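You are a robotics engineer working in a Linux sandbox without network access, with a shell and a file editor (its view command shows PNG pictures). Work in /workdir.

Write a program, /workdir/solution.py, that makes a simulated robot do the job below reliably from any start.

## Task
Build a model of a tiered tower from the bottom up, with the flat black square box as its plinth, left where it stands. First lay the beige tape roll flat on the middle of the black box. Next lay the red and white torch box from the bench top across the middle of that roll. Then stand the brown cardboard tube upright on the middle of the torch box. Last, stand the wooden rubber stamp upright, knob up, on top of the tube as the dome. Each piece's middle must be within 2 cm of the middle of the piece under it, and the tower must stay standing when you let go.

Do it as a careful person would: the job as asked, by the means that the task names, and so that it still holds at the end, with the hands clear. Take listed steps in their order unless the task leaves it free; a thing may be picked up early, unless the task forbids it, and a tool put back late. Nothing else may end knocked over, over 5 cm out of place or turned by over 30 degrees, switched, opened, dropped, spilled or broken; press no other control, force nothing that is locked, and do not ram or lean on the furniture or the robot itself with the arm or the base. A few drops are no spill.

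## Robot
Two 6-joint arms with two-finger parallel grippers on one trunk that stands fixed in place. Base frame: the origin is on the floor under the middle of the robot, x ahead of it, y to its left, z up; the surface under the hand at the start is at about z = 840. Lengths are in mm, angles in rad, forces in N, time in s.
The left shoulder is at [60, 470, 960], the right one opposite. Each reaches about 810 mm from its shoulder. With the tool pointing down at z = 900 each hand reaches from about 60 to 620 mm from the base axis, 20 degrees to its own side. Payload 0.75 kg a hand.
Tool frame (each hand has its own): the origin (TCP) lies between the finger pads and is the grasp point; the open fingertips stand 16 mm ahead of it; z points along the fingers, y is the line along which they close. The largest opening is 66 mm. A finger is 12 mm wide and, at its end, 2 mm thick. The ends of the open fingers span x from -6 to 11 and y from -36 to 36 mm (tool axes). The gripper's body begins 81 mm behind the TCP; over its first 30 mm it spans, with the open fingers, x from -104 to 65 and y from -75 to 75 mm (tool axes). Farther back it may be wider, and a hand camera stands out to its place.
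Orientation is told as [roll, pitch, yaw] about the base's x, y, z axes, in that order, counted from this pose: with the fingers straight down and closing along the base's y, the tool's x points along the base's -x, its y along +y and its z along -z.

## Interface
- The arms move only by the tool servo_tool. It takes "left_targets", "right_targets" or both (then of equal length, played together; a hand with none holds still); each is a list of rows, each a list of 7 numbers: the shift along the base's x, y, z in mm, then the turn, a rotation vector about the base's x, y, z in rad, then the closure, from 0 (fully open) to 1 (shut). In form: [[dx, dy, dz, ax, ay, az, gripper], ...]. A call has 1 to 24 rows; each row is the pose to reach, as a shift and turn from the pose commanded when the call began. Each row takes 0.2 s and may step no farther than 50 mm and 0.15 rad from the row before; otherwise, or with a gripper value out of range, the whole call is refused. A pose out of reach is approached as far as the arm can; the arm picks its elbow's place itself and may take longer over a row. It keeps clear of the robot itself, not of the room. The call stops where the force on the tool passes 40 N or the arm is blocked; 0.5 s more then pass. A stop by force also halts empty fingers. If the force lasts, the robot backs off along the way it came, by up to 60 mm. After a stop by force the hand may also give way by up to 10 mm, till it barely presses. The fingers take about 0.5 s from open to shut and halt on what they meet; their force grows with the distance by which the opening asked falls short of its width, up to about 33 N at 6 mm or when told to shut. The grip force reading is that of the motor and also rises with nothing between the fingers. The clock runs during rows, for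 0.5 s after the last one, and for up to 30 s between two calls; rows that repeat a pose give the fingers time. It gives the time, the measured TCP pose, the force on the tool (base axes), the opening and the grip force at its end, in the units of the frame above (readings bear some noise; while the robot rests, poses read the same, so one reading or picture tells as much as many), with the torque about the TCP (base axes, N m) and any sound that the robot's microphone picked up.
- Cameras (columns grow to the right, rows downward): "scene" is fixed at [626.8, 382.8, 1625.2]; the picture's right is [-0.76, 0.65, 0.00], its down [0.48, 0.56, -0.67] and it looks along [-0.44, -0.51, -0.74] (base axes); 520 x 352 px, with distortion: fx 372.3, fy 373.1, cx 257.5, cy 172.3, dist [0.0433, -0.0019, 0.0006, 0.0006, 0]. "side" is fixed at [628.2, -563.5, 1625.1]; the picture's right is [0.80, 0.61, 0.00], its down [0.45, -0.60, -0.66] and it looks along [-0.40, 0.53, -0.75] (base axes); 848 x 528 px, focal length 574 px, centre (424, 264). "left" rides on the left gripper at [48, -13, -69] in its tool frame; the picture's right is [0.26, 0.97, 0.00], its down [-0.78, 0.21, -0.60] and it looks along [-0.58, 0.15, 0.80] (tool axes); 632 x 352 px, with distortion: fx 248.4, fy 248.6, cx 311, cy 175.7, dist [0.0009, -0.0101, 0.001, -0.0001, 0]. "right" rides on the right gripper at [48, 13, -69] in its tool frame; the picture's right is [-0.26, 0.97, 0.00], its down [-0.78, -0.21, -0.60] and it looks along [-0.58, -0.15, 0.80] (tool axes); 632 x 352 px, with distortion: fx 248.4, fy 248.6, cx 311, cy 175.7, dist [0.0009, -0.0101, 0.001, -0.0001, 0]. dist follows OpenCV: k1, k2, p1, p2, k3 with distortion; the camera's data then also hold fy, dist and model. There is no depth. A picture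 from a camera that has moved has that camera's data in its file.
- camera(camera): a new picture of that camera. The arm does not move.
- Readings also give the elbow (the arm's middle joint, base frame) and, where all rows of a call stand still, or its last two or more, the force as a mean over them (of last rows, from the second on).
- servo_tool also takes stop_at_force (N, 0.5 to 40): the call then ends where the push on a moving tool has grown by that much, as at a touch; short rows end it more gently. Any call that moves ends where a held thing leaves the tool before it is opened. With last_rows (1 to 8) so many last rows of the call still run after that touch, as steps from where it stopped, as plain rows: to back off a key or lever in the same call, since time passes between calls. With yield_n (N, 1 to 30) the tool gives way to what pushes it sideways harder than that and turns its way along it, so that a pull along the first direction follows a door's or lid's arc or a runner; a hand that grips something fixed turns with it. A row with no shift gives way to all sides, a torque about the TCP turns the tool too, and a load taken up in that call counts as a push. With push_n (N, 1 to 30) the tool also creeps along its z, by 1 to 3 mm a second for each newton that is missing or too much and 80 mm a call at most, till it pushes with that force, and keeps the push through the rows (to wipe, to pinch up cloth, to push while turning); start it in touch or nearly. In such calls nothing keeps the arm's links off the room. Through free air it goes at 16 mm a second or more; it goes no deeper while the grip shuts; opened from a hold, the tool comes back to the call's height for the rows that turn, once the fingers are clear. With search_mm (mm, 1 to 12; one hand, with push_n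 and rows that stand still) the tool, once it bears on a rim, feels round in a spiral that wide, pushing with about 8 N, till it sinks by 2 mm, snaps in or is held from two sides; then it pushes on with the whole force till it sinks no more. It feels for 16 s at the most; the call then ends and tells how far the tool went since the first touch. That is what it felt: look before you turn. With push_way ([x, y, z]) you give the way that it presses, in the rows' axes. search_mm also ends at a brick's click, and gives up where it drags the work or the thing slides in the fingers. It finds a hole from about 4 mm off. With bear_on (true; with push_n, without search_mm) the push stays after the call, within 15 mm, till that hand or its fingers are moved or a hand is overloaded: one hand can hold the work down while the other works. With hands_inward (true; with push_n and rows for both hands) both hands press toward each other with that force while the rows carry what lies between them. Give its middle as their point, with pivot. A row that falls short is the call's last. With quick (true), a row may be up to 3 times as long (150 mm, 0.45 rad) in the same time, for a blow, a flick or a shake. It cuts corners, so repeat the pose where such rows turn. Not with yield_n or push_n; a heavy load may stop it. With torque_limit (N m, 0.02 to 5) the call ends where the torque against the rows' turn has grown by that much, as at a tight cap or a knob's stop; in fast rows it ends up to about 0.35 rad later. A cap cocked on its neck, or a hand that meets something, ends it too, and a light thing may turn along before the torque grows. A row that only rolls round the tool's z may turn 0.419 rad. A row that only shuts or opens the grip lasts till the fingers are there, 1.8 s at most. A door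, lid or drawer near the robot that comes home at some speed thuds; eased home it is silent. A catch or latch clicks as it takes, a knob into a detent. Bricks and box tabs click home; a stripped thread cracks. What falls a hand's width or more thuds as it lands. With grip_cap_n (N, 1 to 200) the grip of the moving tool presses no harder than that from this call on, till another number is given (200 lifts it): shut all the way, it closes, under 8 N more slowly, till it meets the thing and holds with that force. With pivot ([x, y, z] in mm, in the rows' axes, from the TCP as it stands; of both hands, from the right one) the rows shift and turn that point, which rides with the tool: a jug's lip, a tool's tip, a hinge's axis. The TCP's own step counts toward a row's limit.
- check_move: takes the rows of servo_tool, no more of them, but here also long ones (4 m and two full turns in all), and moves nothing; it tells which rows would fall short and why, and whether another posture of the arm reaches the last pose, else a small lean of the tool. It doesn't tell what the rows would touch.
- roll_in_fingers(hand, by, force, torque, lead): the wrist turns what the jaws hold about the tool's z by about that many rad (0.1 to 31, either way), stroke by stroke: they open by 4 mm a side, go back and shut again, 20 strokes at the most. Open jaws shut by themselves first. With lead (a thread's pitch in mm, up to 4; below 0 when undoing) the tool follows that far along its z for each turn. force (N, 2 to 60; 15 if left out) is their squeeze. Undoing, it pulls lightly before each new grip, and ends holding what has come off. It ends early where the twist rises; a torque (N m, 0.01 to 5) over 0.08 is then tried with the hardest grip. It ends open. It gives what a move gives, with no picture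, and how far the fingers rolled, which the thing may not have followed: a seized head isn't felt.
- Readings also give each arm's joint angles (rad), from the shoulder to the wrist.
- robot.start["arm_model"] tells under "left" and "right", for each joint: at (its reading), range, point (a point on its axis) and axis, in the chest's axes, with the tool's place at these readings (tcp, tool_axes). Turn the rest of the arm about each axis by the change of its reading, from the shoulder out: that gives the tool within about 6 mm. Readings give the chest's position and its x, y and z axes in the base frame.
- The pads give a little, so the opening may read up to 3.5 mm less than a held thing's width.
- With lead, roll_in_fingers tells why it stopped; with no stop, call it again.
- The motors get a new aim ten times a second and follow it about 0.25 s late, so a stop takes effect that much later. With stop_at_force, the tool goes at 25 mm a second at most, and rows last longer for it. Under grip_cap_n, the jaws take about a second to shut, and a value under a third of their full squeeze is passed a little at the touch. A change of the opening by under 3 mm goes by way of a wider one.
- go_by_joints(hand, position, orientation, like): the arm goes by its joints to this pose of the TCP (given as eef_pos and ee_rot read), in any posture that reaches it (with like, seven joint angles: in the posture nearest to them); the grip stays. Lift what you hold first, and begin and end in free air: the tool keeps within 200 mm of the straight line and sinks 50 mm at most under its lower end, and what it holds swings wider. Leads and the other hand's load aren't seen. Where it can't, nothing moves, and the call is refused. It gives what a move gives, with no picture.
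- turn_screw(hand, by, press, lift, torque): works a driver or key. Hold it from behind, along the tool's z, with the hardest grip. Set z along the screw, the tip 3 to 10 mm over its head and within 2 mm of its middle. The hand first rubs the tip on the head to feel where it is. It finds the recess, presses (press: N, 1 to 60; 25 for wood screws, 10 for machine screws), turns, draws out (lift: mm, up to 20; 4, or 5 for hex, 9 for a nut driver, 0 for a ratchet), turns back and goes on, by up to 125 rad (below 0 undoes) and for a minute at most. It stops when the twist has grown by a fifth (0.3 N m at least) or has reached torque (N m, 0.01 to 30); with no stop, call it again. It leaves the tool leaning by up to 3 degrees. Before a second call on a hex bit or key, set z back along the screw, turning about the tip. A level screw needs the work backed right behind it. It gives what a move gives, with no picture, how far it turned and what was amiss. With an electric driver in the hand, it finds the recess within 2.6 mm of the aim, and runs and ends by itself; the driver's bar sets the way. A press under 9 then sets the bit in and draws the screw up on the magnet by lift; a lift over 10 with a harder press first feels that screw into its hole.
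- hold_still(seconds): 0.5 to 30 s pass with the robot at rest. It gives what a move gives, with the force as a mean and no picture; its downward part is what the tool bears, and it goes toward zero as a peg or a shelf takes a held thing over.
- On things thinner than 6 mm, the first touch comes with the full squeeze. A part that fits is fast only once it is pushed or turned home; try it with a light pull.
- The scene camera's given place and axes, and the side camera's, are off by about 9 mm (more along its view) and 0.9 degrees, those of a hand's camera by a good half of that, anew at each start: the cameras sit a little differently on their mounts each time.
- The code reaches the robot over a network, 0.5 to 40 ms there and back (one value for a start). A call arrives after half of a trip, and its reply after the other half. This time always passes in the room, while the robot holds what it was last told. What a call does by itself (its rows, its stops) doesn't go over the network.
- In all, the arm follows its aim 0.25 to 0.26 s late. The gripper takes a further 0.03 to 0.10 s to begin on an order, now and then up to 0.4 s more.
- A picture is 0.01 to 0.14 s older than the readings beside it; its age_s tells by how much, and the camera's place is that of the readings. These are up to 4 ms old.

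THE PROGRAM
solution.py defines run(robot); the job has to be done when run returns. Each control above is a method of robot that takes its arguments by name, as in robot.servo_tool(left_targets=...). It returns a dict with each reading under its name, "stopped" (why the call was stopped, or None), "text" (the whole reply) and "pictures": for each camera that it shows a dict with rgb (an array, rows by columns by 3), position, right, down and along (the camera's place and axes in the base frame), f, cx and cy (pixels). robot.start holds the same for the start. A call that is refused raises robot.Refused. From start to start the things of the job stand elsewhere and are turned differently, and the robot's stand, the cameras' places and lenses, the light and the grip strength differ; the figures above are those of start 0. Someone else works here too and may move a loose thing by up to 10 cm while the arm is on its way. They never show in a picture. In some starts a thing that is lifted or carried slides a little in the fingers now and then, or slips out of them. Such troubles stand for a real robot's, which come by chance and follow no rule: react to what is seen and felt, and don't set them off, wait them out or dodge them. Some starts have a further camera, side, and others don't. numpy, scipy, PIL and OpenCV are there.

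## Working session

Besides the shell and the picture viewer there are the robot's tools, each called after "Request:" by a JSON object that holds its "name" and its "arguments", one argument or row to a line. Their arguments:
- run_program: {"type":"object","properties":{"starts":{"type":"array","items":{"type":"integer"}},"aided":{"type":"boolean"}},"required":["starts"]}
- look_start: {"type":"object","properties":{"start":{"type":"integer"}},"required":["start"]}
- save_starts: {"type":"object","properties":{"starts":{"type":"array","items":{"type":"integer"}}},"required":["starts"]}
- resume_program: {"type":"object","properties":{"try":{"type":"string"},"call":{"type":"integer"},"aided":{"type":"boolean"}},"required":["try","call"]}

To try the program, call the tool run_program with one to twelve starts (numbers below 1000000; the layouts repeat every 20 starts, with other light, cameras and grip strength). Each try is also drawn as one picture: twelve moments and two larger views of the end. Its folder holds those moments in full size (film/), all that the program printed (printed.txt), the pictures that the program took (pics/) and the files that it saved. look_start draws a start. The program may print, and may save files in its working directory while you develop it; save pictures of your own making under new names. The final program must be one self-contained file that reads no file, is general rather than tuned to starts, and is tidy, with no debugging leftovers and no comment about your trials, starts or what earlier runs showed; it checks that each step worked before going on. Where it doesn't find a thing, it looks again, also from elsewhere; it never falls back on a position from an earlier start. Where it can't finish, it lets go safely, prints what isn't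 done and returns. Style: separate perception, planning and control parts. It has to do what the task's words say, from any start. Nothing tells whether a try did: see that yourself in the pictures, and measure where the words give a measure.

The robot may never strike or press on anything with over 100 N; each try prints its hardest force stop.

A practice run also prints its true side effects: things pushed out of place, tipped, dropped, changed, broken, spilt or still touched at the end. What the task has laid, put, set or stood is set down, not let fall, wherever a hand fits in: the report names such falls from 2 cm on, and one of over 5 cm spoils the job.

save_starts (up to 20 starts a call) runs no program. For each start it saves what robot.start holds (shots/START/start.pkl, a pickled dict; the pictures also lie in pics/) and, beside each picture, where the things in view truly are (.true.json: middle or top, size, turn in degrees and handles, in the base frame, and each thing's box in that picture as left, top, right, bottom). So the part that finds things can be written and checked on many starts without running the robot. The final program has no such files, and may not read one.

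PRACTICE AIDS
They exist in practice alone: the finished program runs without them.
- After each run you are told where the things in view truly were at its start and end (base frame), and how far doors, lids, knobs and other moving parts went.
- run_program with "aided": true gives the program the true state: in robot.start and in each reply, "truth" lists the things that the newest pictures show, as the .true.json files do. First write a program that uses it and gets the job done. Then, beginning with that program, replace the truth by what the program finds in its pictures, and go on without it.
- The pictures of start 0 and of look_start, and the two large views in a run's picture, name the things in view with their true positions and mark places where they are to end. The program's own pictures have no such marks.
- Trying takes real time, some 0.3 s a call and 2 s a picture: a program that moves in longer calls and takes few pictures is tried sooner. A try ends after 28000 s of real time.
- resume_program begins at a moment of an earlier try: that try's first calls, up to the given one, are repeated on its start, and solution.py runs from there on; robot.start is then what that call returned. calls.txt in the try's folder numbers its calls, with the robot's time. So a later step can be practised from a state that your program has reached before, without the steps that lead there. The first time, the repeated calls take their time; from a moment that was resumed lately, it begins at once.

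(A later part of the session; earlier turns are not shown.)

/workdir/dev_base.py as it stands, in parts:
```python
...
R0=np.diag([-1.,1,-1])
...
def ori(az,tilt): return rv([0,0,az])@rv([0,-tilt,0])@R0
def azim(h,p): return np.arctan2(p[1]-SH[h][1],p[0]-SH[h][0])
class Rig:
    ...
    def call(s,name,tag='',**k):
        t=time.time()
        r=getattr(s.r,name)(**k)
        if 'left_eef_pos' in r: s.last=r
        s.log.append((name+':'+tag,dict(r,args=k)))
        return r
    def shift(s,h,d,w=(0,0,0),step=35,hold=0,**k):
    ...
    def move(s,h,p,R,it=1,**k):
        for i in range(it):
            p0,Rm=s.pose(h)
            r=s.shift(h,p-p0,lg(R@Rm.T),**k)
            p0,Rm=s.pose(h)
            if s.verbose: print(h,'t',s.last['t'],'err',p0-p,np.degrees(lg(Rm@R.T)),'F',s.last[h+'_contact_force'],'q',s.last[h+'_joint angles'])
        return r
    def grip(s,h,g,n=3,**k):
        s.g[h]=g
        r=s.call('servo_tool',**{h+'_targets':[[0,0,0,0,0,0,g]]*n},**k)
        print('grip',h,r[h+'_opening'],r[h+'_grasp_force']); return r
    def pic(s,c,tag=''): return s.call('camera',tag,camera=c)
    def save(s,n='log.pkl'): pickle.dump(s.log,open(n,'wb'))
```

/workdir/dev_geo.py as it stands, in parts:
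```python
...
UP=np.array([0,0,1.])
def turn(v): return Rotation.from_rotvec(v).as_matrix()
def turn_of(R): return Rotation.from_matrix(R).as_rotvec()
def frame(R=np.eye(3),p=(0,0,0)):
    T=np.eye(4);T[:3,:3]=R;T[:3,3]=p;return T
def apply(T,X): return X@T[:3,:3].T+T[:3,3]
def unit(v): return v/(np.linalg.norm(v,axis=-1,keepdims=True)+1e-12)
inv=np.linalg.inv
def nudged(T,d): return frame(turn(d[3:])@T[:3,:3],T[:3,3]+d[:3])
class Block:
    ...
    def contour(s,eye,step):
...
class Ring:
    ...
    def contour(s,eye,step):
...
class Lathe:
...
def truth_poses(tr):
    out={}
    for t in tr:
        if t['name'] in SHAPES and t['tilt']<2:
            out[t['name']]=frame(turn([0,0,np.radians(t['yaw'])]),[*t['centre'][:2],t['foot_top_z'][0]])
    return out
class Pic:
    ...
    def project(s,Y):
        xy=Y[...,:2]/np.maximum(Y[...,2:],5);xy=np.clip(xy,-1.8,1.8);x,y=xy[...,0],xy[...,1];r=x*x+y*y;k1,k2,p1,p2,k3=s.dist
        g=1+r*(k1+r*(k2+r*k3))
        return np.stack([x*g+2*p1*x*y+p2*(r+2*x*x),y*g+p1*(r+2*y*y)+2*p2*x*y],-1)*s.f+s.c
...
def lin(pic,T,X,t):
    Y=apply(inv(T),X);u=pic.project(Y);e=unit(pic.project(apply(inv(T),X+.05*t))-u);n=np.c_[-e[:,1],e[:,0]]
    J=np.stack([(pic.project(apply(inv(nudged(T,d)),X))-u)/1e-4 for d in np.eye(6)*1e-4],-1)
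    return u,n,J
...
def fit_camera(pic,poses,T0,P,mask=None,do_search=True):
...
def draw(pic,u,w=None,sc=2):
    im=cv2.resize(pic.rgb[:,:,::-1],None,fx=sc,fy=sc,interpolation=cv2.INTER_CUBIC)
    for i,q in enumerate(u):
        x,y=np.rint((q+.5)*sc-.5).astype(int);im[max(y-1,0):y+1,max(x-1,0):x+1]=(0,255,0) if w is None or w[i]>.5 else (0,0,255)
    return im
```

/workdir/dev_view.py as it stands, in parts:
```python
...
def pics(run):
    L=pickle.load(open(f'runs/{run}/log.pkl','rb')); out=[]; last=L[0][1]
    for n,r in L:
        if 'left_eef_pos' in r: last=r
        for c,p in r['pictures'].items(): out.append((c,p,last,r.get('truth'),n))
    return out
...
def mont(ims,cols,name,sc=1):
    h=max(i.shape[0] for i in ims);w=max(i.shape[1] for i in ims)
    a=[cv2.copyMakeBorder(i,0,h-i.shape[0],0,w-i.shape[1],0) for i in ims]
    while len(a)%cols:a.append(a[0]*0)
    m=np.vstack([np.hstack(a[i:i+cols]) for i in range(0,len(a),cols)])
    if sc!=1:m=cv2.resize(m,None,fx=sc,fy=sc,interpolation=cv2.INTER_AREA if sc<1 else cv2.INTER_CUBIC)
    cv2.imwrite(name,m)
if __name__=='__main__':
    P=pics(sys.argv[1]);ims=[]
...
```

View /workdir/v/b.png

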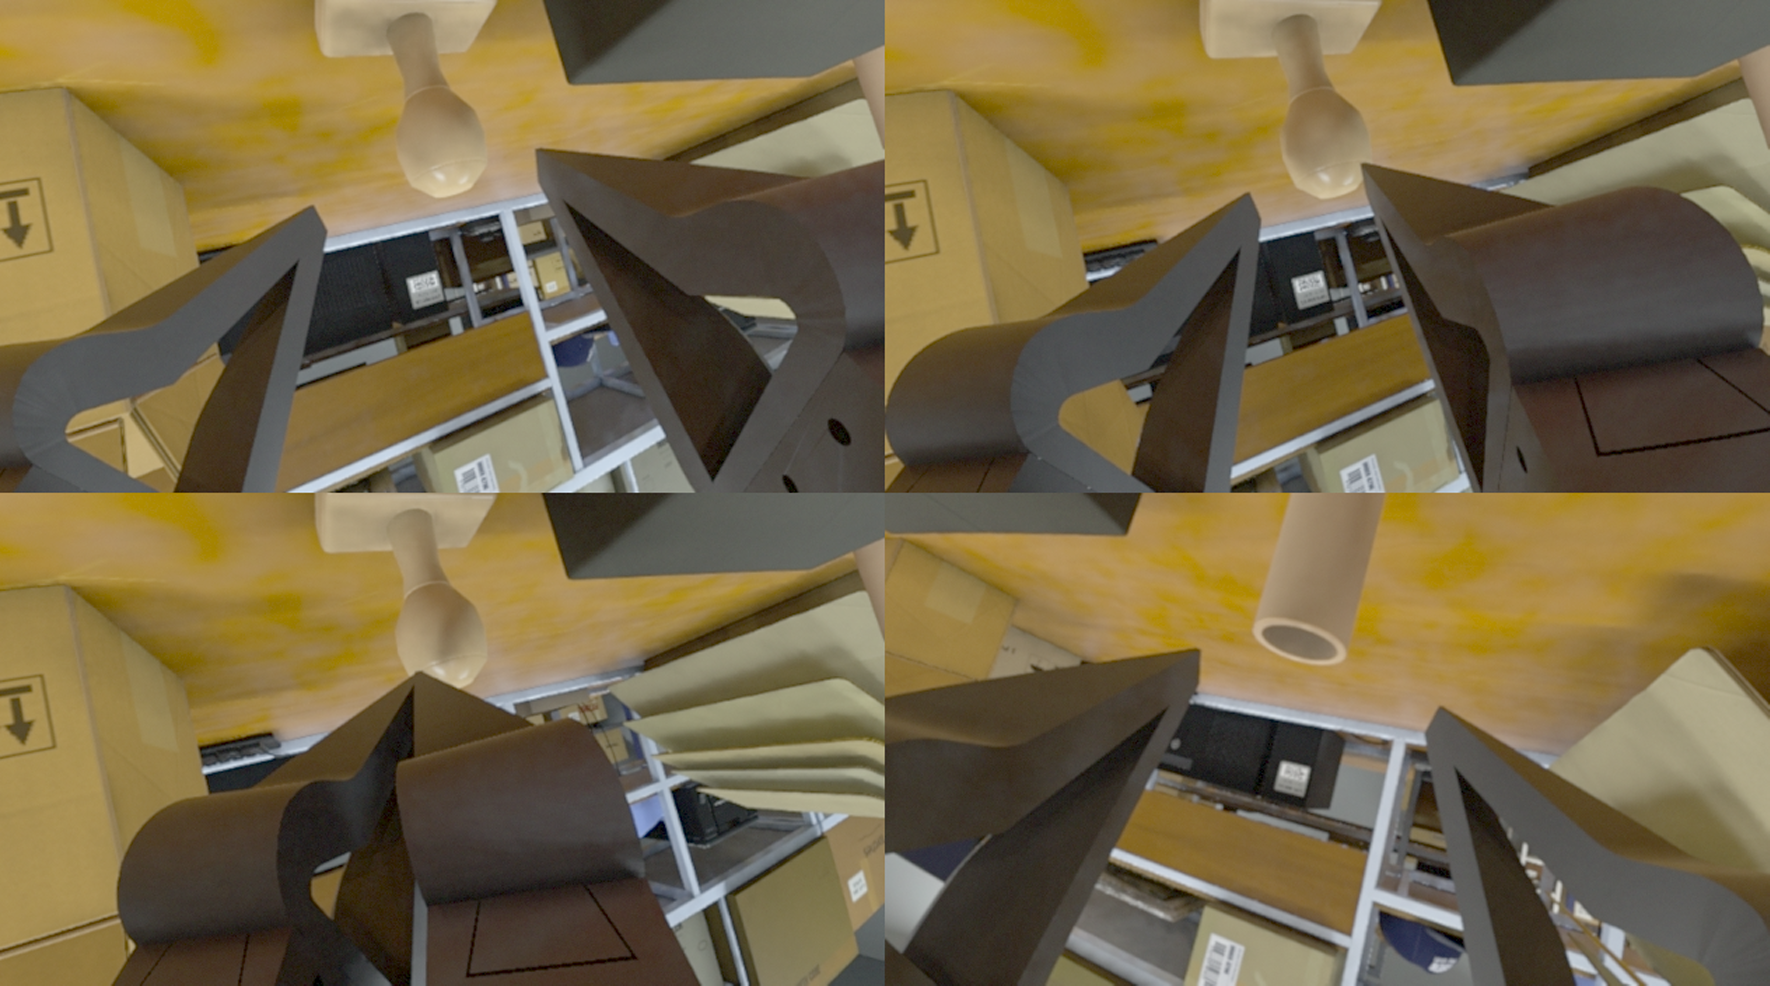

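```bash
cd /workdir; cat > dev_pnp.py <<'E'
from dev_geo import *
from dev_view import pics,mont
import sys,pickle,time
np.set_printoptions(precision=2,suppress=True,linewidth=200)
def fmask(h):
    m=np.zeros((352,632),np.uint8)
    for p in([(-20,235),(90,215),(230,135),(255,160),(225,352),(-20,352)],[(375,90),(650,100),(650,352),(490,352),(375,140)]):
        p=np.array(p)
        if h=='left':p[:,0]=622-p[:,0]
        cv2.fillPoly(m,[p],1)
    return m>0
if __name__=='__main__':
  for run in sys.argv[1:]:
    ims={'left':[],'right':[]};res=[]
    for i,(c,p,st,tr,n) in enumerate(pics(run)):
        if c not in ims or st[c+'_opening']<60:continue
        pic=Pic(p);t=time.time()
        f=fit_camera(pic,truth_poses(tr),pic.T,np.diag([10.**2]*3+[.045**2]*3),fmask(c))
        if f is None: continue
        sd=np.sqrt(np.diag(inv(f['H']+np.eye(6)*1e-6)))
        print(i,c,len(f['w']),'%.2f'%(f['w']>.5).mean(),f['d'][:3],np.degrees(f['d'][3:]),'sd',sd[:3].max().round(1),np.degrees(sd[3:]).max().round(1))
        im=draw(pic,f['u'],f['w'],1);cv2.putText(im,str(i),(5,20),0,.7,(0,255,255),2);ims[c].append(im)
    mont(ims['left']+ims['right'],4,f'v/{run}.png',.7)
E
time python3 dev_pnp.py 003_start1
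```

```text
1 right 336 0.88 [-2.6   5.36 13.41] [ 1.33  2.21 -1.84] sd 1.3 0.2
2 left 323 0.95 [ 1.36  9.17 -3.08] [-1.63  1.59 -0.46] sd 1.7 0.3
4 left 367 0.95 [-1.45  7.37 -4.84] [-1.57  1.56 -0.42] sd 1.6 0.3
5 left 390 0.87 [ 6.79  6.51 -2.44] [-1.41  3.   -0.54] sd 2.0 0.3
6 left 364 0.96 [-1.87  9.51 -5.43] [-1.6   1.05 -0.73] sd 1.7 0.3
7 left 357 0.94 [ 0.36  2.59 -4.69] [-1.45  1.74  0.26] sd 0.8 0.2
8 left 218 0.89 [ 1.27  2.22 -1.43] [-1.1   1.68 -0.28] sd 1.6 0.3
9 left 226 0.86 [ 0.9  -0.01 -1.18] [-1.02  1.32  0.14] sd 1.5 0.3
10 left 237 0.92 [ 1.98 -0.4  -0.04] [-0.98  1.88  0.7 ] sd 0.9 0.2
11 left 206 0.92 [ 2.65 -1.43 -2.48] [-1.61  1.43  1.08] sd 1.2 0.3
12 left 169 0.96 [ 5.46  0.09 -2.09] [-1.66  1.08  1.14] sd 0.7 0.4
13 left 338 0.96 [ 1.54 -1.1  -3.56] [-1.47  1.46  0.91] sd 0.5 0.1
14 left 394 0.90 [ 3.53 -2.66 -2.88] [-0.99  1.36  1.54] sd 0.3 0.1
16 right 300 0.97 [-6.42 -3.13  9.23] [ 2.37  1.89 -1.51] sd 2.1 0.4
17 right 328 0.89 [-7.2  -1.88  9.1 ] [ 2.42  1.48 -1.32] sd 2.3 0.3
18 right 473 0.87 [-3.15 -4.48  7.99] [ 2.16  2.38 -1.5 ] sd 1.4 0.2
19 right 313 0.94 [-8.97 -0.84  7.65] [ 2.4   2.26 -2.4 ] sd 1.1 0.3
20 right 264 0.88 [-4.7  -0.42 11.46] [ 2.01  2.6  -1.64] sd 1.9 0.3
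21 right 262 0.96 [-6.02 -0.9  10.67] [ 2.09  2.91 -2.26] sd 1.8 0.3
22 right 282 0.95 [-7.07 -1.59  9.29] [ 2.19  2.44 -3.18] sd 0.7 0.1
23 right 184 0.61 [-2.68 -3.98  6.81] [ 3.52  1.55 -1.75] sd 2.2 0.5
24 right 249 0.60 [-5.6  -2.37  3.6 ] [ 3.43 -0.15 -2.66] sd 1.1 0.4
25 right 218 0.70 [ 2.08 -2.24 -2.54] [ 4.01 -0.21 -2.13] sd 0.8 0.4
26 right 219 0.70 [ 1.95 -2.18 -2.56] [ 3.99 -0.19 -2.16] sd 0.8 0.4
31 right 220 0.75 [-5.18 -1.08  6.9 ] [ 3.37  1.35 -2.3 ] sd 1.8 0.5
32 right 362 0.85 [-8.66  2.91  8.59] [ 2.25  1.05 -2.9 ] sd 1.1 0.3
33 right 445 0.79 [-5.89 -6.95  6.88] [ 2.51  0.71 -3.19] sd 0.4 0.1
real	0m23.899s
user	0m22.068s
sys	0m1.969s
```

View /workdir/v/003_start1.png

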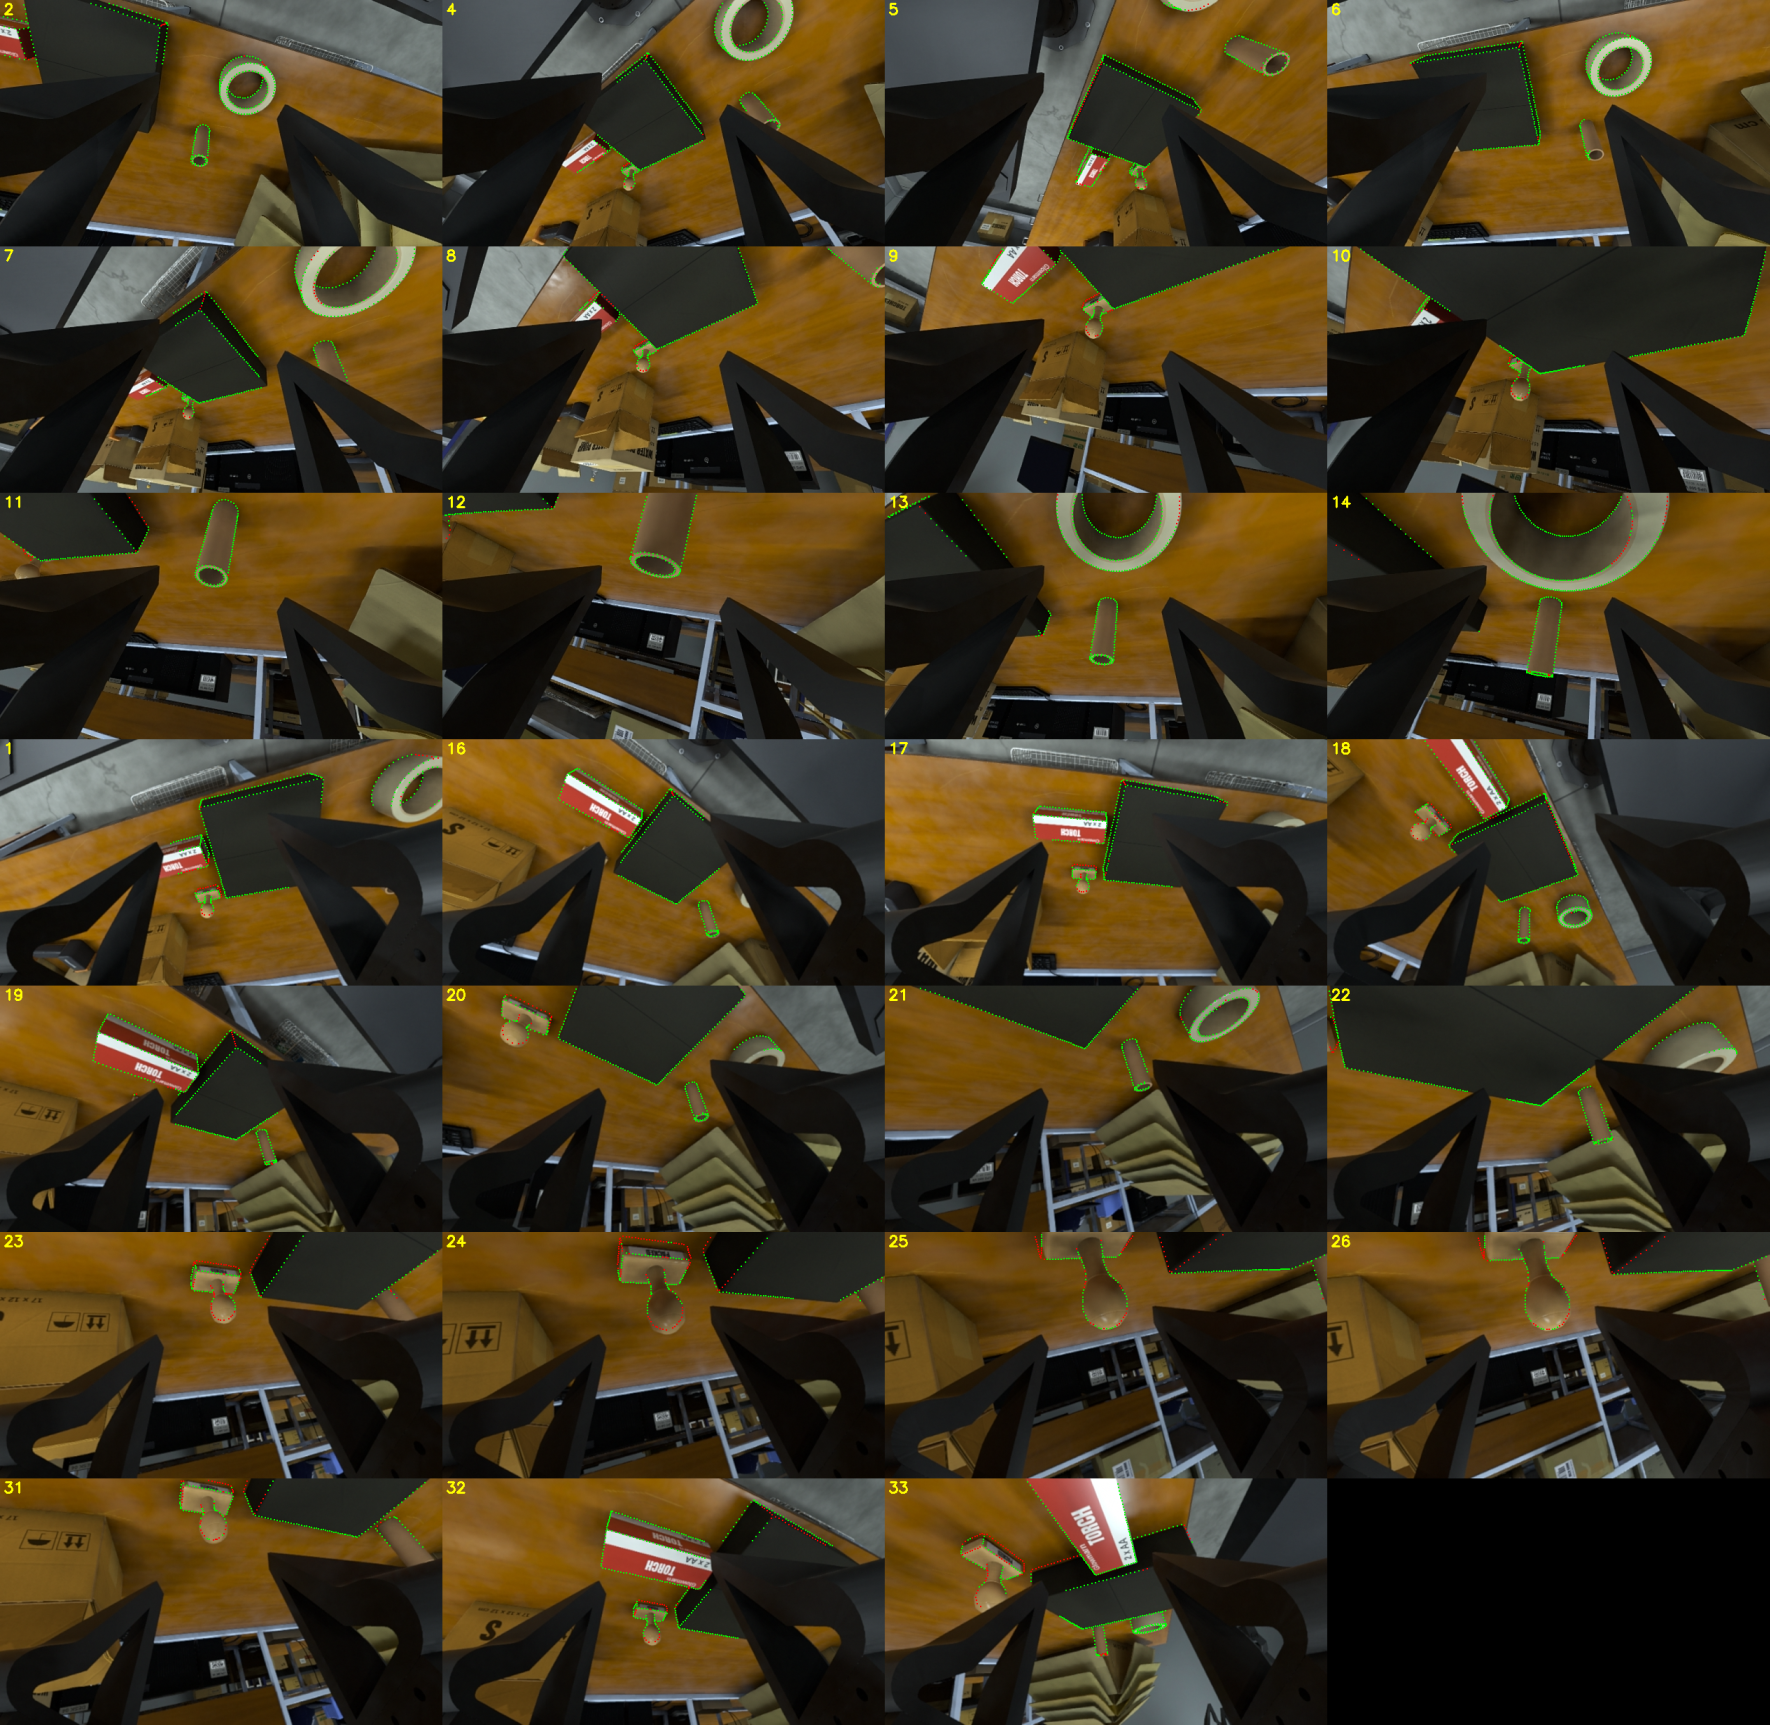

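```bash
cd /workdir; cat > dev_collect.py <<'E'
from dev_pnp import *
for run in sys.argv[1:]:
    res=[];P=pics(run)
    for i,(c,p,st,tr,n) in enumerate(P):
        if c not in('left','right') or st[c+'_opening']<60:continue
        pic=Pic(p);po=truth_poses(tr);po.pop('rubber stamp',None)
        f=fit_camera(pic,po,pic.T,np.diag([10.**2]*3+[.045**2]*3),fmask(c))
        if f is None: continue
        res.append(dict(i=i,c=c,T0=pic.T,T=f['T'],H=f['H'],q=np.array(st[c+'_joint angles']),p=np.array(st[c+'_eef_pos']),rot=st[c+'_ee_rot'],F=st[c+'_contact_force'],frac=(f['w']>.5).mean()))
    pickle.dump((P[0][2]['arm_model'],res),open(f'v/{run}.pnp','wb'))
E
python3 dev_collect.py 003_start0 003_start1 & python3 dev_collect.py 003_start5; wait
cat > dev_armfit.py <<'E'
from dev_geo import *
import pickle,sys
from scipy.optimize import least_squares
np.set_printoptions(precision=2,suppress=True,linewidth=200)
J=[0,1,3,4,5,6];R0=np.diag([-1.,1,-1])
def fk(m,q):
    T=frame(p=[0,0,960.]);ax=[];pt=[]
    for j,v in zip(J,q):
        a=np.array(m['axis'][j]);a/=np.linalg.norm(a);p=np.array(m['point'][j]);ax.append(T[:3,:3]@a);pt.append(apply(T,p))
        R=turn(a*(v-m['at'][j]));T=T@frame(R,p-R@p)
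    u,_,v=np.linalg.svd(np.array(m['tool_axes']).T)
    return T@frame(u@v,m['tcp']),np.array(ax),np.array(pt)
def torq(m,q):
    T,ax,pt=fk(m,q)
    M=[(1,(pt[1]+pt[2])/2+.3*(pt[2]-pt[1]),.8),(2,(pt[2]+pt[3])/2,.35),(3,(pt[3]+pt[4])/2+.2*(pt[4]-pt[3]),.4),(5,apply(T,np.array([-10,0,-110.])),.8)]
    return np.array([sum(ax[j]@np.cross(c-pt[j],[0,0,-9.81*w]) for k,c,w in M if k>=j) for j in range(6)])/1000
def diff(A,B): return np.r_[A[:3,3]-B[:3,3],turn_of(A[:3,:3]@B[:3,:3].T)]
def model(m,r,x,Mn):
    q=r['q'][J];T0=fk(m,q)[0]
    T=fk(m,q+x[:6]+x[12:18]*r['tau']+x[18:24]*np.tanh(r['tau']/.1)+x[24:30]*(q-r['q0']))[0]
    Tr=frame(Rotation.from_euler('xyz',r['rot']).as_matrix()@R0,r['p'])
    return nudged(T@inv(T0)@Tr@frame(turn(x[9:12]),x[6:9])@Mn,np.r_[x[30:33],0,0,0])
if __name__=='__main__':
  for run in sys.argv[1:]:
    am,res=pickle.load(open(f'v/{run}.pnp','rb'))
    for h in('left','right'):
        m=am[h];R=[r for r in res if r['c']==h and r['frac']>.7]
        for r in R: r['tau']=torq(m,r['q'][J]);r['q0']=R[3]['q'][J]
        Mn=np.median([inv(frame(Rotation.from_euler('xyz',r['rot']).as_matrix()@R0,r['p']))@r['T0'] for r in R],0)
        u,_,v=np.linalg.svd(Mn[:3,:3]);Mn[:3,:3]=u@v
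        for name,on in(('mount',(0,1,0,0,0,0)),('offs',(1,1,0,0,0,0)),('offs+sag',(1,1,1,0,0,0)),('+lash',(1,1,1,1,0,0)),('all',(1,1,1,1,1,1))):
            sd=np.r_[[.04*on[0]]*6,[8]*3,[.04]*3,np.array([.01,.01,.01,.03,.03,.03])*on[2],[.01*on[3]]*6,[.02*on[4]]*6,[5*on[5]]*3]
            def f(z):
                o=[]
                for r in R:
                    C=inv(r['H']+np.eye(6)*1e-6)+np.diag([.5**2]*3+[.002**2]*3)
                    o.append(np.linalg.cholesky(inv(C)).T@diff(model(m,r,z*sd,Mn),r['T']))
                return np.r_[np.concatenate(o),z]
            s=least_squares(f,np.zeros(33),loss='soft_l1',f_scale=2,max_nfev=12);x=s.x*sd
            E=np.array([diff(model(m,r,x,Mn),r['T']) for r in R])
            print(run,h,name,'cost %.0f'%s.cost,len(R),'med',np.median(abs(E[:,:3]),0),np.degrees(np.median(abs(E[:,3:]),0)))
            if name in('offs+sag',):print('    off',np.degrees(x[:6]),'mt',x[6:9],np.degrees(x[9:12]),'sag',np.degrees(x[12:18]))
E
python3 dev_armfit.py 003_start0 003_start1 003_start5
```

```text
003_start0 left mount cost 176 12 med [1.38 2.46 1.34] [0.2  0.28 0.12]
003_start0 left offs cost 80 12 med [1.82 1.9  1.64] [0.18 0.2  0.17]
003_start0 left offs+sag cost 67 12 med [1.67 1.96 1.23] [0.2  0.17 0.14]
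    off [-0.31  0.56 -1.03 -0.41  2.01 -0.75] mt [-4.77  5.11  1.36] [-0.21 -0.17  0.77] sag [ 0.   -0.1   0.2   0.11  0.55  0.06]
003_start0 left +lash cost 67 12 med [1.63 1.9  1.22] [0.22 0.17 0.14]
003_start0 left all cost 37 12 med [0.75 0.52 1.14] [0.22 0.19 0.07]
003_start0 right mount cost 808 15 med [3.15 2.55 2.51] [0.5  0.51 2.18]
003_start0 right offs cost 64 15 med [2.78 3.33 2.59] [0.3  0.26 0.22]
003_start0 right offs+sag cost 64 15 med [2.83 3.68 2.48] [0.28 0.2  0.2 ]
    off [-1.42 -0.74 -0.01  4.07 -0.    0.36] mt [ 4.28 -1.81 -1.24] [ 0.15 -0.15  0.35] sag [ 0.    0.01 -0.   -0.02  0.2   0.  ]
003_start0 right +lash cost 64 15 med [2.8  3.72 2.45] [0.28 0.18 0.19]
003_start0 right all cost 37 15 med [1.27 2.38 1.9 ] [0.22 0.19 0.17]
003_start1 left mount cost 263 12 med [1.41 2.65 1.51] [0.29 0.22 1.1 ]
003_start1 left offs cost 71 12 med [0.64 1.65 0.67] [0.21 0.29 0.27]
003_start1 left offs+sag cost 60 12 med [0.61 1.48 0.7 ] [0.1  0.15 0.26]
    off [-0.65 -0.56 -0.41  2.01  1.19 -0.03] mt [-1.86  0.84 10.79] [ 0.14 -0.41  0.2 ] sag [ 0.   -0.02  0.01  0.19  1.6  -0.02]
003_start1 left +lash cost 60 12 med [0.61 1.47 0.71] [0.1  0.14 0.25]
003_start1 left all cost 34 12 med [0.7  0.73 0.65] [0.11 0.19 0.15]
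003_start1 right mount cost 570 15 med [1.37 2.11 2.31] [0.29 0.71 1.08]
003_start1 right offs cost 53 15 med [1.16 1.96 1.42] [0.3  0.18 0.16]
003_start1 right offs+sag cost 51 15 med [1.17 1.99 1.48] [0.33 0.21 0.14]
    off [-1.07 -0.41  0.44  2.84 -0.12  0.64] mt [ 3.41  2.92 -8.37] [-0.27  0.    0.63] sag [ 0.    0.01 -0.06  0.33 -0.44  0.  ]
003_start1 right +lash cost 50 15 med [1.15 1.93 1.54] [0.32 0.21 0.15]
003_start1 right all cost 37 15 med [1.06 1.81 1.66] [0.3  0.19 0.16]
003_start5 left mount cost 360 12 med [1.78 1.72 2.25] [0.35 0.21 1.48]
003_start5 left offs cost 57 12 med [0.81 0.99 0.66] [0.26 0.25 0.16]
003_start5 left offs+sag cost 54 12 med [1.23 0.85 0.56] [0.25 0.21 0.14]
    off [-0.99 -1.36  0.91  2.67 -0.1   0.36] mt [2.54 0.22 5.88] [-0.43 -0.75 -0.42] sag [-0.    0.04 -0.03 -0.19  0.79  0.01]
003_start5 left +lash cost 54 12 med [1.19 0.88 0.59] [0.25 0.21 0.13]
003_start5 left all cost 42 12 med [0.51 0.88 0.67] [0.25 0.24 0.08]
003_start5 right mount cost 290 15 med [1.21 1.67 1.13] [0.42 0.67 0.59]
003_start5 right offs cost 74 15 med [1.52 2.14 2.14] [0.28 0.31 0.26]
003_start5 right offs+sag cost 65 15 med [1.31 2.51 1.8 ] [0.26 0.27 0.29]
    off [-0.75  0.82 -0.37  0.74  2.4  -1.02] mt [ 3.8  -1.03 -0.73] [-0.16  0.14 -1.16] sag [-0.   -0.07 -0.07 -0.01  0.45  0.02]
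003_start5 right +lash cost 64 15 med [1.34 2.48 1.76] [0.26 0.3  0.29]
003_start5 right all cost 42 15 med [1.28 1.7  2.31] [0.21 0.19 0.27]
```

```bash
cd /workdir
cat > dev_shape.py <<'E'
from dev_pnp import *
import dev_geo
from scipy.optimize import least_squares
D=[]
for run in('003_start0','003_start1','003_start5'):
    am,res=pickle.load(open(f'v/{run}.pnp','rb'));P=pics(run)
    for r in res:
        if r['i'] in(12,13,14,11,7,19,20,23,24,25,31,32,33):
            D.append(dict(r,pic=Pic(P[r['i']][1]),po=truth_poses(P[r['i']][3]),run=run))
ims=[]
for d in D:
    if d['i'] not in(24,25):continue
    O=d['po']['rubber stamp'];e=d['T'][:3,3]-O[:3,3];l=unit(np.cross(UP,e))
    a,z=np.meshgrid(np.arange(-40,40,.2),np.arange(90,-10,-.2))
    u=d['pic'].project(apply(inv(d['T']),O[:3,3]+a[...,None]*l+z[...,None]*UP)).astype(np.float32)
    im=cv2.remap(d['pic'].rgb[:,:,::-1],u[...,0],u[...,1],cv2.INTER_CUBIC);im=cv2.convertScaleAbs(im,alpha=1.4)
    im[::50,::4]=255;im[::4,::50]=255
    cv2.putText(im,'el %.0f'%np.degrees(np.arctan2(e[2]-50,np.hypot(*e[:2]))),(5,20),0,.6,(0,255,255),2);ims.append(im)
mont(ims,6,'v/a.png',.8)
E
python3 dev_shape.py
```

```text
(no output)
```

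View /workdir/v/a.png

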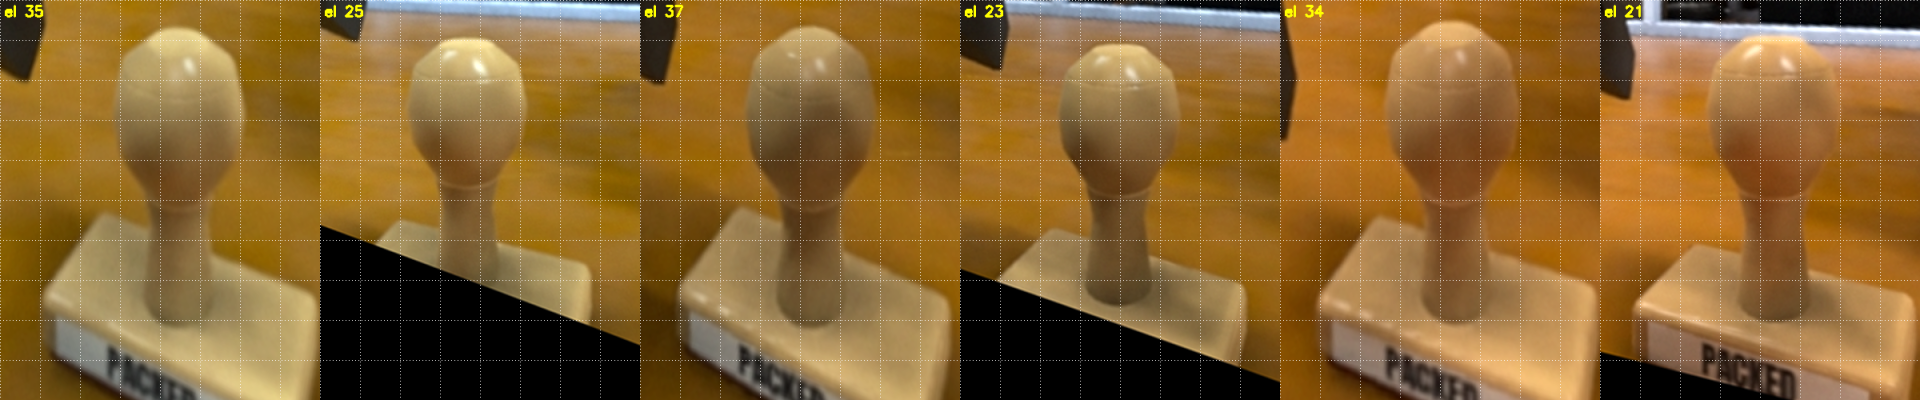

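```bash
cd /workdir; cat > dev_shape2.py <<'E'
from dev_pnp import *
import dev_geo
from scipy.optimize import least_squares
from scipy.spatial import cKDTree
D=[]
for run in('003_start0','003_start1','003_start5'):
    am,res=pickle.load(open(f'v/{run}.pnp','rb'));P=pics(run)
    for r in res:
        if r['i'] in(12,13,14,11,7,19,20,23,24,25,31,32,33):
            D.append(dict(r,pic=Pic(P[r['i']][1]),po=truth_poses(P[r['i']][3]),run=run))
Z=[19,28,37,45,53,61,70,77.5]
names='bL bW bH tL tW tH ro ri h uro uri uh sL sW s0 s1 r19 r28 r37 r45 r53 r61 r70 r77 f cx cy'.split()
x0=np.array([200,220,50,140,50,50,51.5,38,48,16.5,13,104,62,32,2,19,8.5,7.3,6.5,7.5,12,14.3,13,7,248.4,311,175.7])
def setx(x):
    S=dev_geo.SHAPES
    S['flat dark box']=[Block(x[0:3],0)];S['torch box']=[Block(x[3:6],0)];S['beige tape roll']=[Ring(x[6],x[7],0,x[8])];S['empty label core']=[Ring(x[9],x[10],0,x[11])]
    S['rubber stamp']=[Block((x[12],x[13],x[15]-x[14]),x[14],2),Lathe(list(zip(Z,x[16:24]))+[(78,0)])]
    for d in D: d['pic'].f[:]=x[24],x[24]+.2;d['pic'].c[:]=x[25:27]
x=x0.copy()
for it in range(5):
    setx(x);A=np.eye(len(x))/2**2;b=(x0-x)/2**2;fr=[]
    for d in D:
        f=fit_camera(d['pic'],d['po'],d['T'],np.diag([5.**2]*3+[.02**2]*3),fmask(d['c']),False);d['T']=f['T'];d['f']=f
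        d['Jc']=np.einsum('pi,pij->pj',f['n'],lin(d['pic'],f['T'],f['X'],f['t'])[2]);d['Js']=np.zeros((len(f['u']),len(x)));fr.append((f['w']>.5).mean())
    for j in range(-1,len(x)):
        y=x.copy()
        if j>=0:y[j]+=.2
        setx(y)
        for d in D:
            f=d['f'];X,t,o,k=contour(d['pic'],f['T'],d['po'],1.5,None);u=d['pic'].project(apply(inv(f['T']),X))
            e=unit(d['pic'].project(apply(inv(f['T']),X+.05*t))-u);n=np.c_[-e[:,1],e[:,0]]
            dd,i=cKDTree(np.c_[u,k*10]).query(np.c_[f['u'],f['k']*10]);r=((u[i]-f['u'])*n[i]).sum(1)*np.sign((n[i]*f['n']).sum(1))*(dd<3)
            if j<0:d['r0']=r
            else:d['Js'][:,j]=(r-d['r0'])/.2
    for d in D:
        f=d['f'];w=f['w'];Jc=d['Jc'];Js=d['Js']
        # let each thing shift a little: truth is rounded
        ex=[Jc[:,:2]*(f['o']==n)[:,None] for n in d['po']];Jc=np.hstack([Jc]+ex)
        Hc=Jc.T@(Jc*w[:,None])+np.diag([1/25]*3+[1/.02**2]*3+[1/.4**2]*2*len(ex));B=Js.T@(Jc*w[:,None])
        A+=Js.T@(Js*w[:,None])-B@np.linalg.solve(Hc,B.T);b+=Js.T@(w*f['r'])-B@np.linalg.solve(Hc,Jc.T@(w*f['r']))
    x=x+np.linalg.solve(A,b);print(np.mean(fr).round(3),' '.join(f'{n}={v:.1f}' for n,v in zip(names,x)),flush=True)
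ims=[draw(d['pic'],d['f']['u'],d['f']['w'],2)[:380,350:900] for d in D if d['i'] in(14,24,25)]
mont(ims,3,'v/a.png')
E
time python3 dev_shape2.py
```

```text
0.815 bL=198.7 bW=218.9 bH=48.9 tL=140.4 tW=50.2 tH=49.5 ro=52.4 ri=37.9 h=47.4 uro=16.5 uri=13.2 uh=103.7 sL=62.1 sW=31.5 s0=1.6 s1=17.4 r19=8.2 r28=7.0 r37=6.5 r45=8.3 r53=13.0 r61=15.0 r70=13.3 r77=6.4 f=248.1 cx=310.5 cy=175.5
0.884 bL=198.2 bW=218.5 bH=48.5 tL=140.1 tW=49.9 tH=49.5 ro=52.6 ri=37.9 h=47.1 uro=16.5 uri=13.1 uh=103.8 sL=62.0 sW=31.4 s0=1.3 s1=16.4 r19=8.1 r28=7.0 r37=6.8 r45=8.9 r53=13.7 r61=15.6 r70=13.6 r77=6.2 f=247.6 cx=310.5 cy=175.3
0.919 bL=198.2 bW=218.3 bH=48.2 tL=139.9 tW=49.8 tH=49.6 ro=52.6 ri=37.9 h=47.0 uro=16.5 uri=13.1 uh=103.7 sL=62.1 sW=31.2 s0=1.3 s1=15.7 r19=8.1 r28=7.1 r37=7.0 r45=9.4 r53=14.3 r61=15.8 r70=14.2 r77=6.8 f=247.4 cx=310.6 cy=175.0
0.942 bL=198.2 bW=218.3 bH=48.2 tL=139.7 tW=49.7 tH=49.6 ro=52.6 ri=37.9 h=47.0 uro=16.5 uri=13.1 uh=103.6 sL=62.2 sW=31.3 s0=1.4 s1=15.3 r19=8.1 r28=7.1 r37=7.1 r45=9.6 r53=14.5 r61=15.8 r70=14.6 r77=7.0 f=247.2 cx=310.5 cy=174.8
0.95 bL=198.2 bW=218.3 bH=48.2 tL=139.7 tW=49.7 tH=49.5 ro=52.6 ri=37.9 h=47.0 uro=16.5 uri=13.1 uh=103.7 sL=62.2 sW=31.4 s0=1.7 s1=15.2 r19=8.1 r28=7.1 r37=7.1 r45=9.7 r53=14.5 r61=15.8 r70=14.6 r77=7.3 f=247.5 cx=310.6 cy=174.7
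real	1m22.955s
user	1m22.974s
sys	0m0.196s
```

View /workdir/v/a.png

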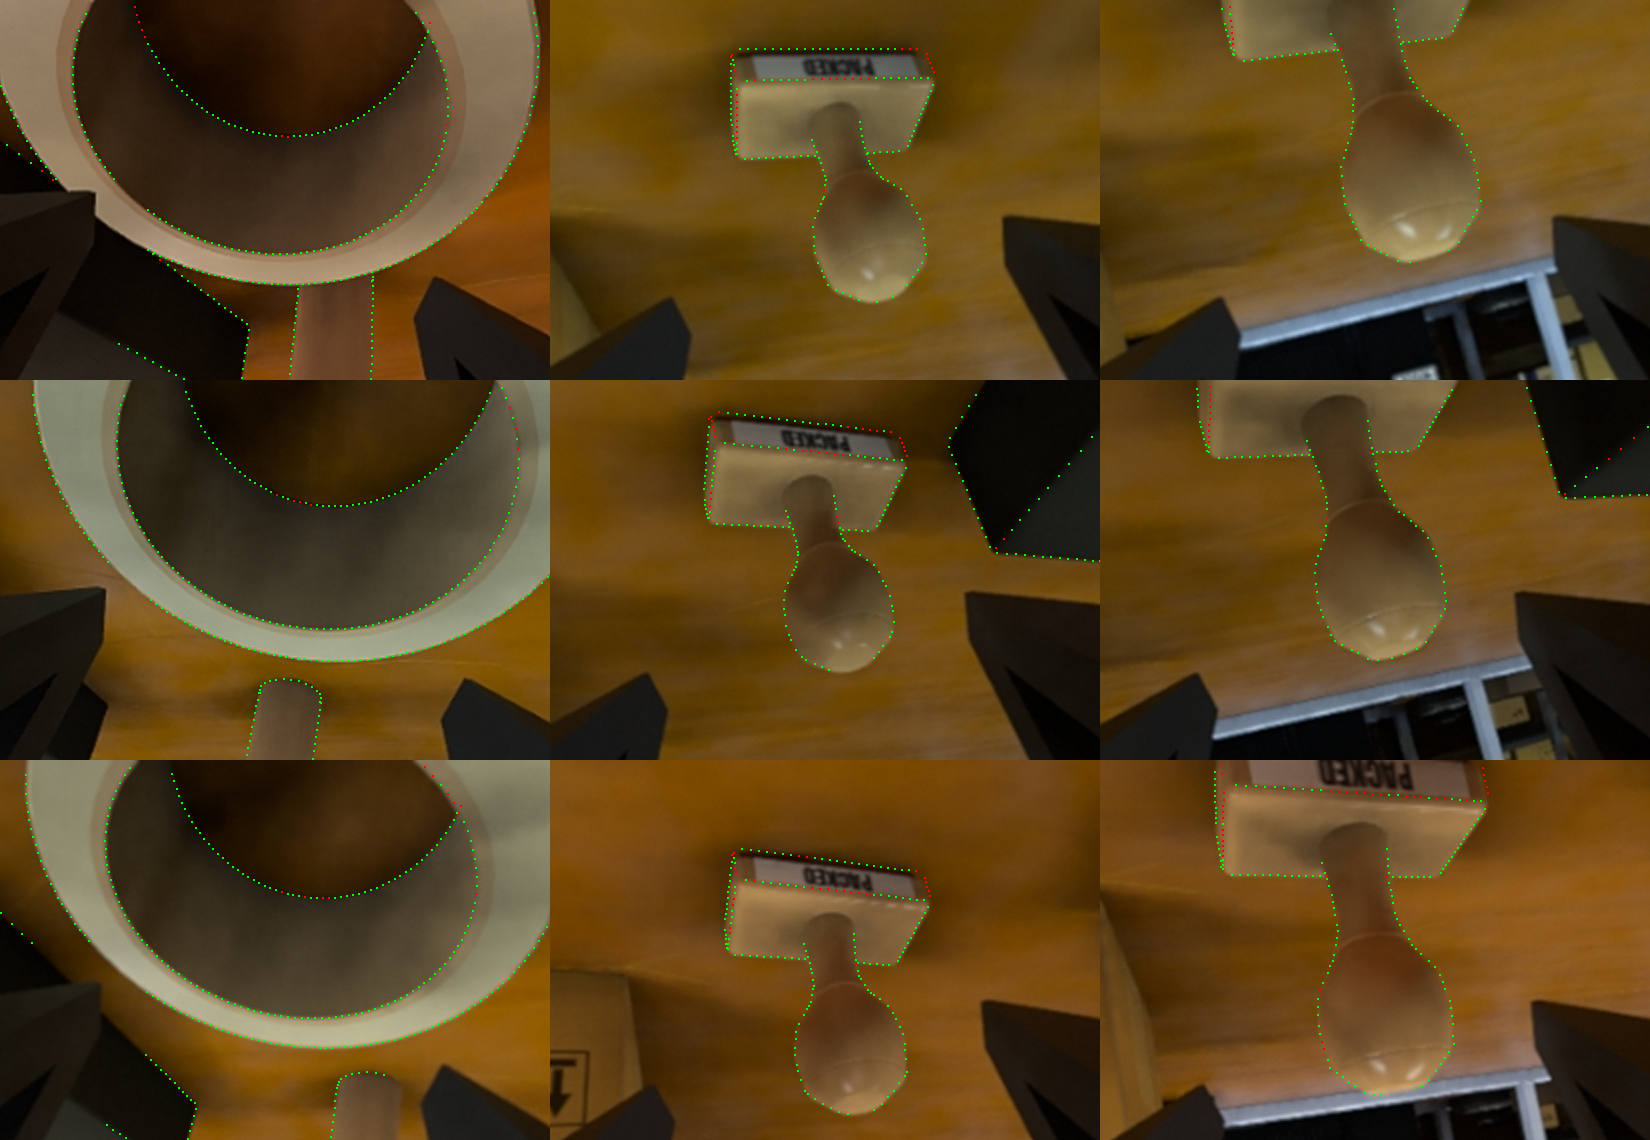

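```bash
cd /workdir
cat dev_base.py > solution.py; cat >> solution.py <<'E'
def run(robot):
    g=Rig(robot)
    T={t['name']:np.array(t['centre']) for t in robot.start['truth']}
    box=T['flat dark box']
    g.move('right',np.array([260,-400,1150.]),ori(.3,0))
    p=box+[0,0,200.];a=azim('left',p)
    g.move('left',p,ori(a,.8),it=2)
    for ax in(np.array([0,0,-1.]),np.array([np.cos(a),np.sin(a),0]),np.array([-np.sin(a),np.cos(a),0])):
        for sg in(1,-1,-1,1):
            for i in range(6): g.shift('left',ax*sg*2.5)
    g.call('hold_still',seconds=3)
    p=box+[0,0,80.]
    g.grip('left',1)
    g.move('left',p,ori(a,.6),it=2)
    for F in(3,5,8):
        for k in range(2):
            r=g.shift('left',[0,0,-60],step=5,stop_at_force=F)
            g.call('hold_still',seconds=1)
        g.move('left',p,ori(a,.6),it=2)
    g.move('left',box+[0,0,55.],ori(a,.6),it=2)
    for i in range(14): g.shift('left',[0,0,-2.5])
    g.move('left',p,ori(a,.6),it=2)
    g.save()
E
```

```text
(no output)
```

Request:
{"name": "run_program", "arguments": {
  "starts": [8],
  "aided": true
}}

```text
start 8: the program ran to its end; ended at 103 s after 115 calls; force stops 0; side effects: none; picture: runs/004_start8/film.png
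truly, at the start (base frame, mm): beige tape roll middle [380.0, 223.0, 864.0], turned 179.0 degrees; flat dark box middle [430.0, 0.0, 865.0], turned -90.0 degrees; torch box middle [318.0, -243.0, 865.0], turned -90.0 degrees; empty label core middle [492.0, 192.0, 892.0], turned 13.0 degrees; rubber stamp middle [502.0, -207.0, 879.0], turned -90.0 degrees; small carton left flap middle [645.0, -293.0, 990.0], turned to 108.0 degrees (shut 0.0, open 110.0); small carton front flap middle [577.0, -385.0, 995.0], turned to 104.0 degrees (shut 0.0, open 110.0)
truly, at the end (base frame, mm): beige tape roll middle [380.0, 223.0, 864.0], turned 179.0 degrees; flat dark box middle [426.0, 5.0, 865.0], turned -90.0 degrees; torch box middle [318.0, -243.0, 865.0], turned -90.0 degrees; empty label core middle [492.0, 192.0, 892.0], turned 13.0 degrees; rubber stamp middle [502.0, -207.0, 879.0], turned -90.0 degrees; small carton front flap middle [577.0, -385.0, 995.0], turned to 104.0 degrees (shut 0.0, open 110.0); small carton left flap middle [645.0, -293.0, 990.0], turned to 108.0 degrees (shut 0.0, open 110.0); small carton right flap middle [645.0, -472.0, 991.0], turned to 98.0 degrees (shut 0.0, open 110.0); small carton middle [645.0, -385.0, 902.0], turned -90.0 degrees
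truly, parts that move: small carton left flap turns from 0 (shut) to 110 (open) degrees: 108 at the start, 108 to 108 on the way, 108 at the end; small carton front flap turns from 0 (shut) to 110 (open) degrees: 104 at the start, 104 to 104 on the way, 104 at the end; small carton right flap turns from 0 (shut) to 110 (open) degrees: 98 at the start, 98 to 98 on the way, 98 at the end
grip left 0.0 23.9
STOP stopped in row 2 (left hand): the force on the tool changed by as much as was asked; the commanded pose now lies on the row's line, as far along as the tool got
STOP stopped in row 3 (left hand): the force on the tool changed by as much as was asked; the commanded pose now lies on the row's line, as far along as the tool got
STOP stopped in row 12 (left hand): the force on the tool changed by as much as was asked; the commanded pose now lies on the row's line, as far along as the tool got
STOP stopped in row 3 (left hand): the force on the tool changed by as much as was asked; the commanded pose now lies on the row's line, as far along as the tool got
STOP stopped in row 3 (left hand): the force on the tool changed by as much as was asked; the commanded pose now lies on the row's line, as far along as the tool got
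STOP stopped in row 12 (left hand): the force on the tool changed by as much as was asked; the commanded pose now lies on the row's line, as far along as the tool got
```

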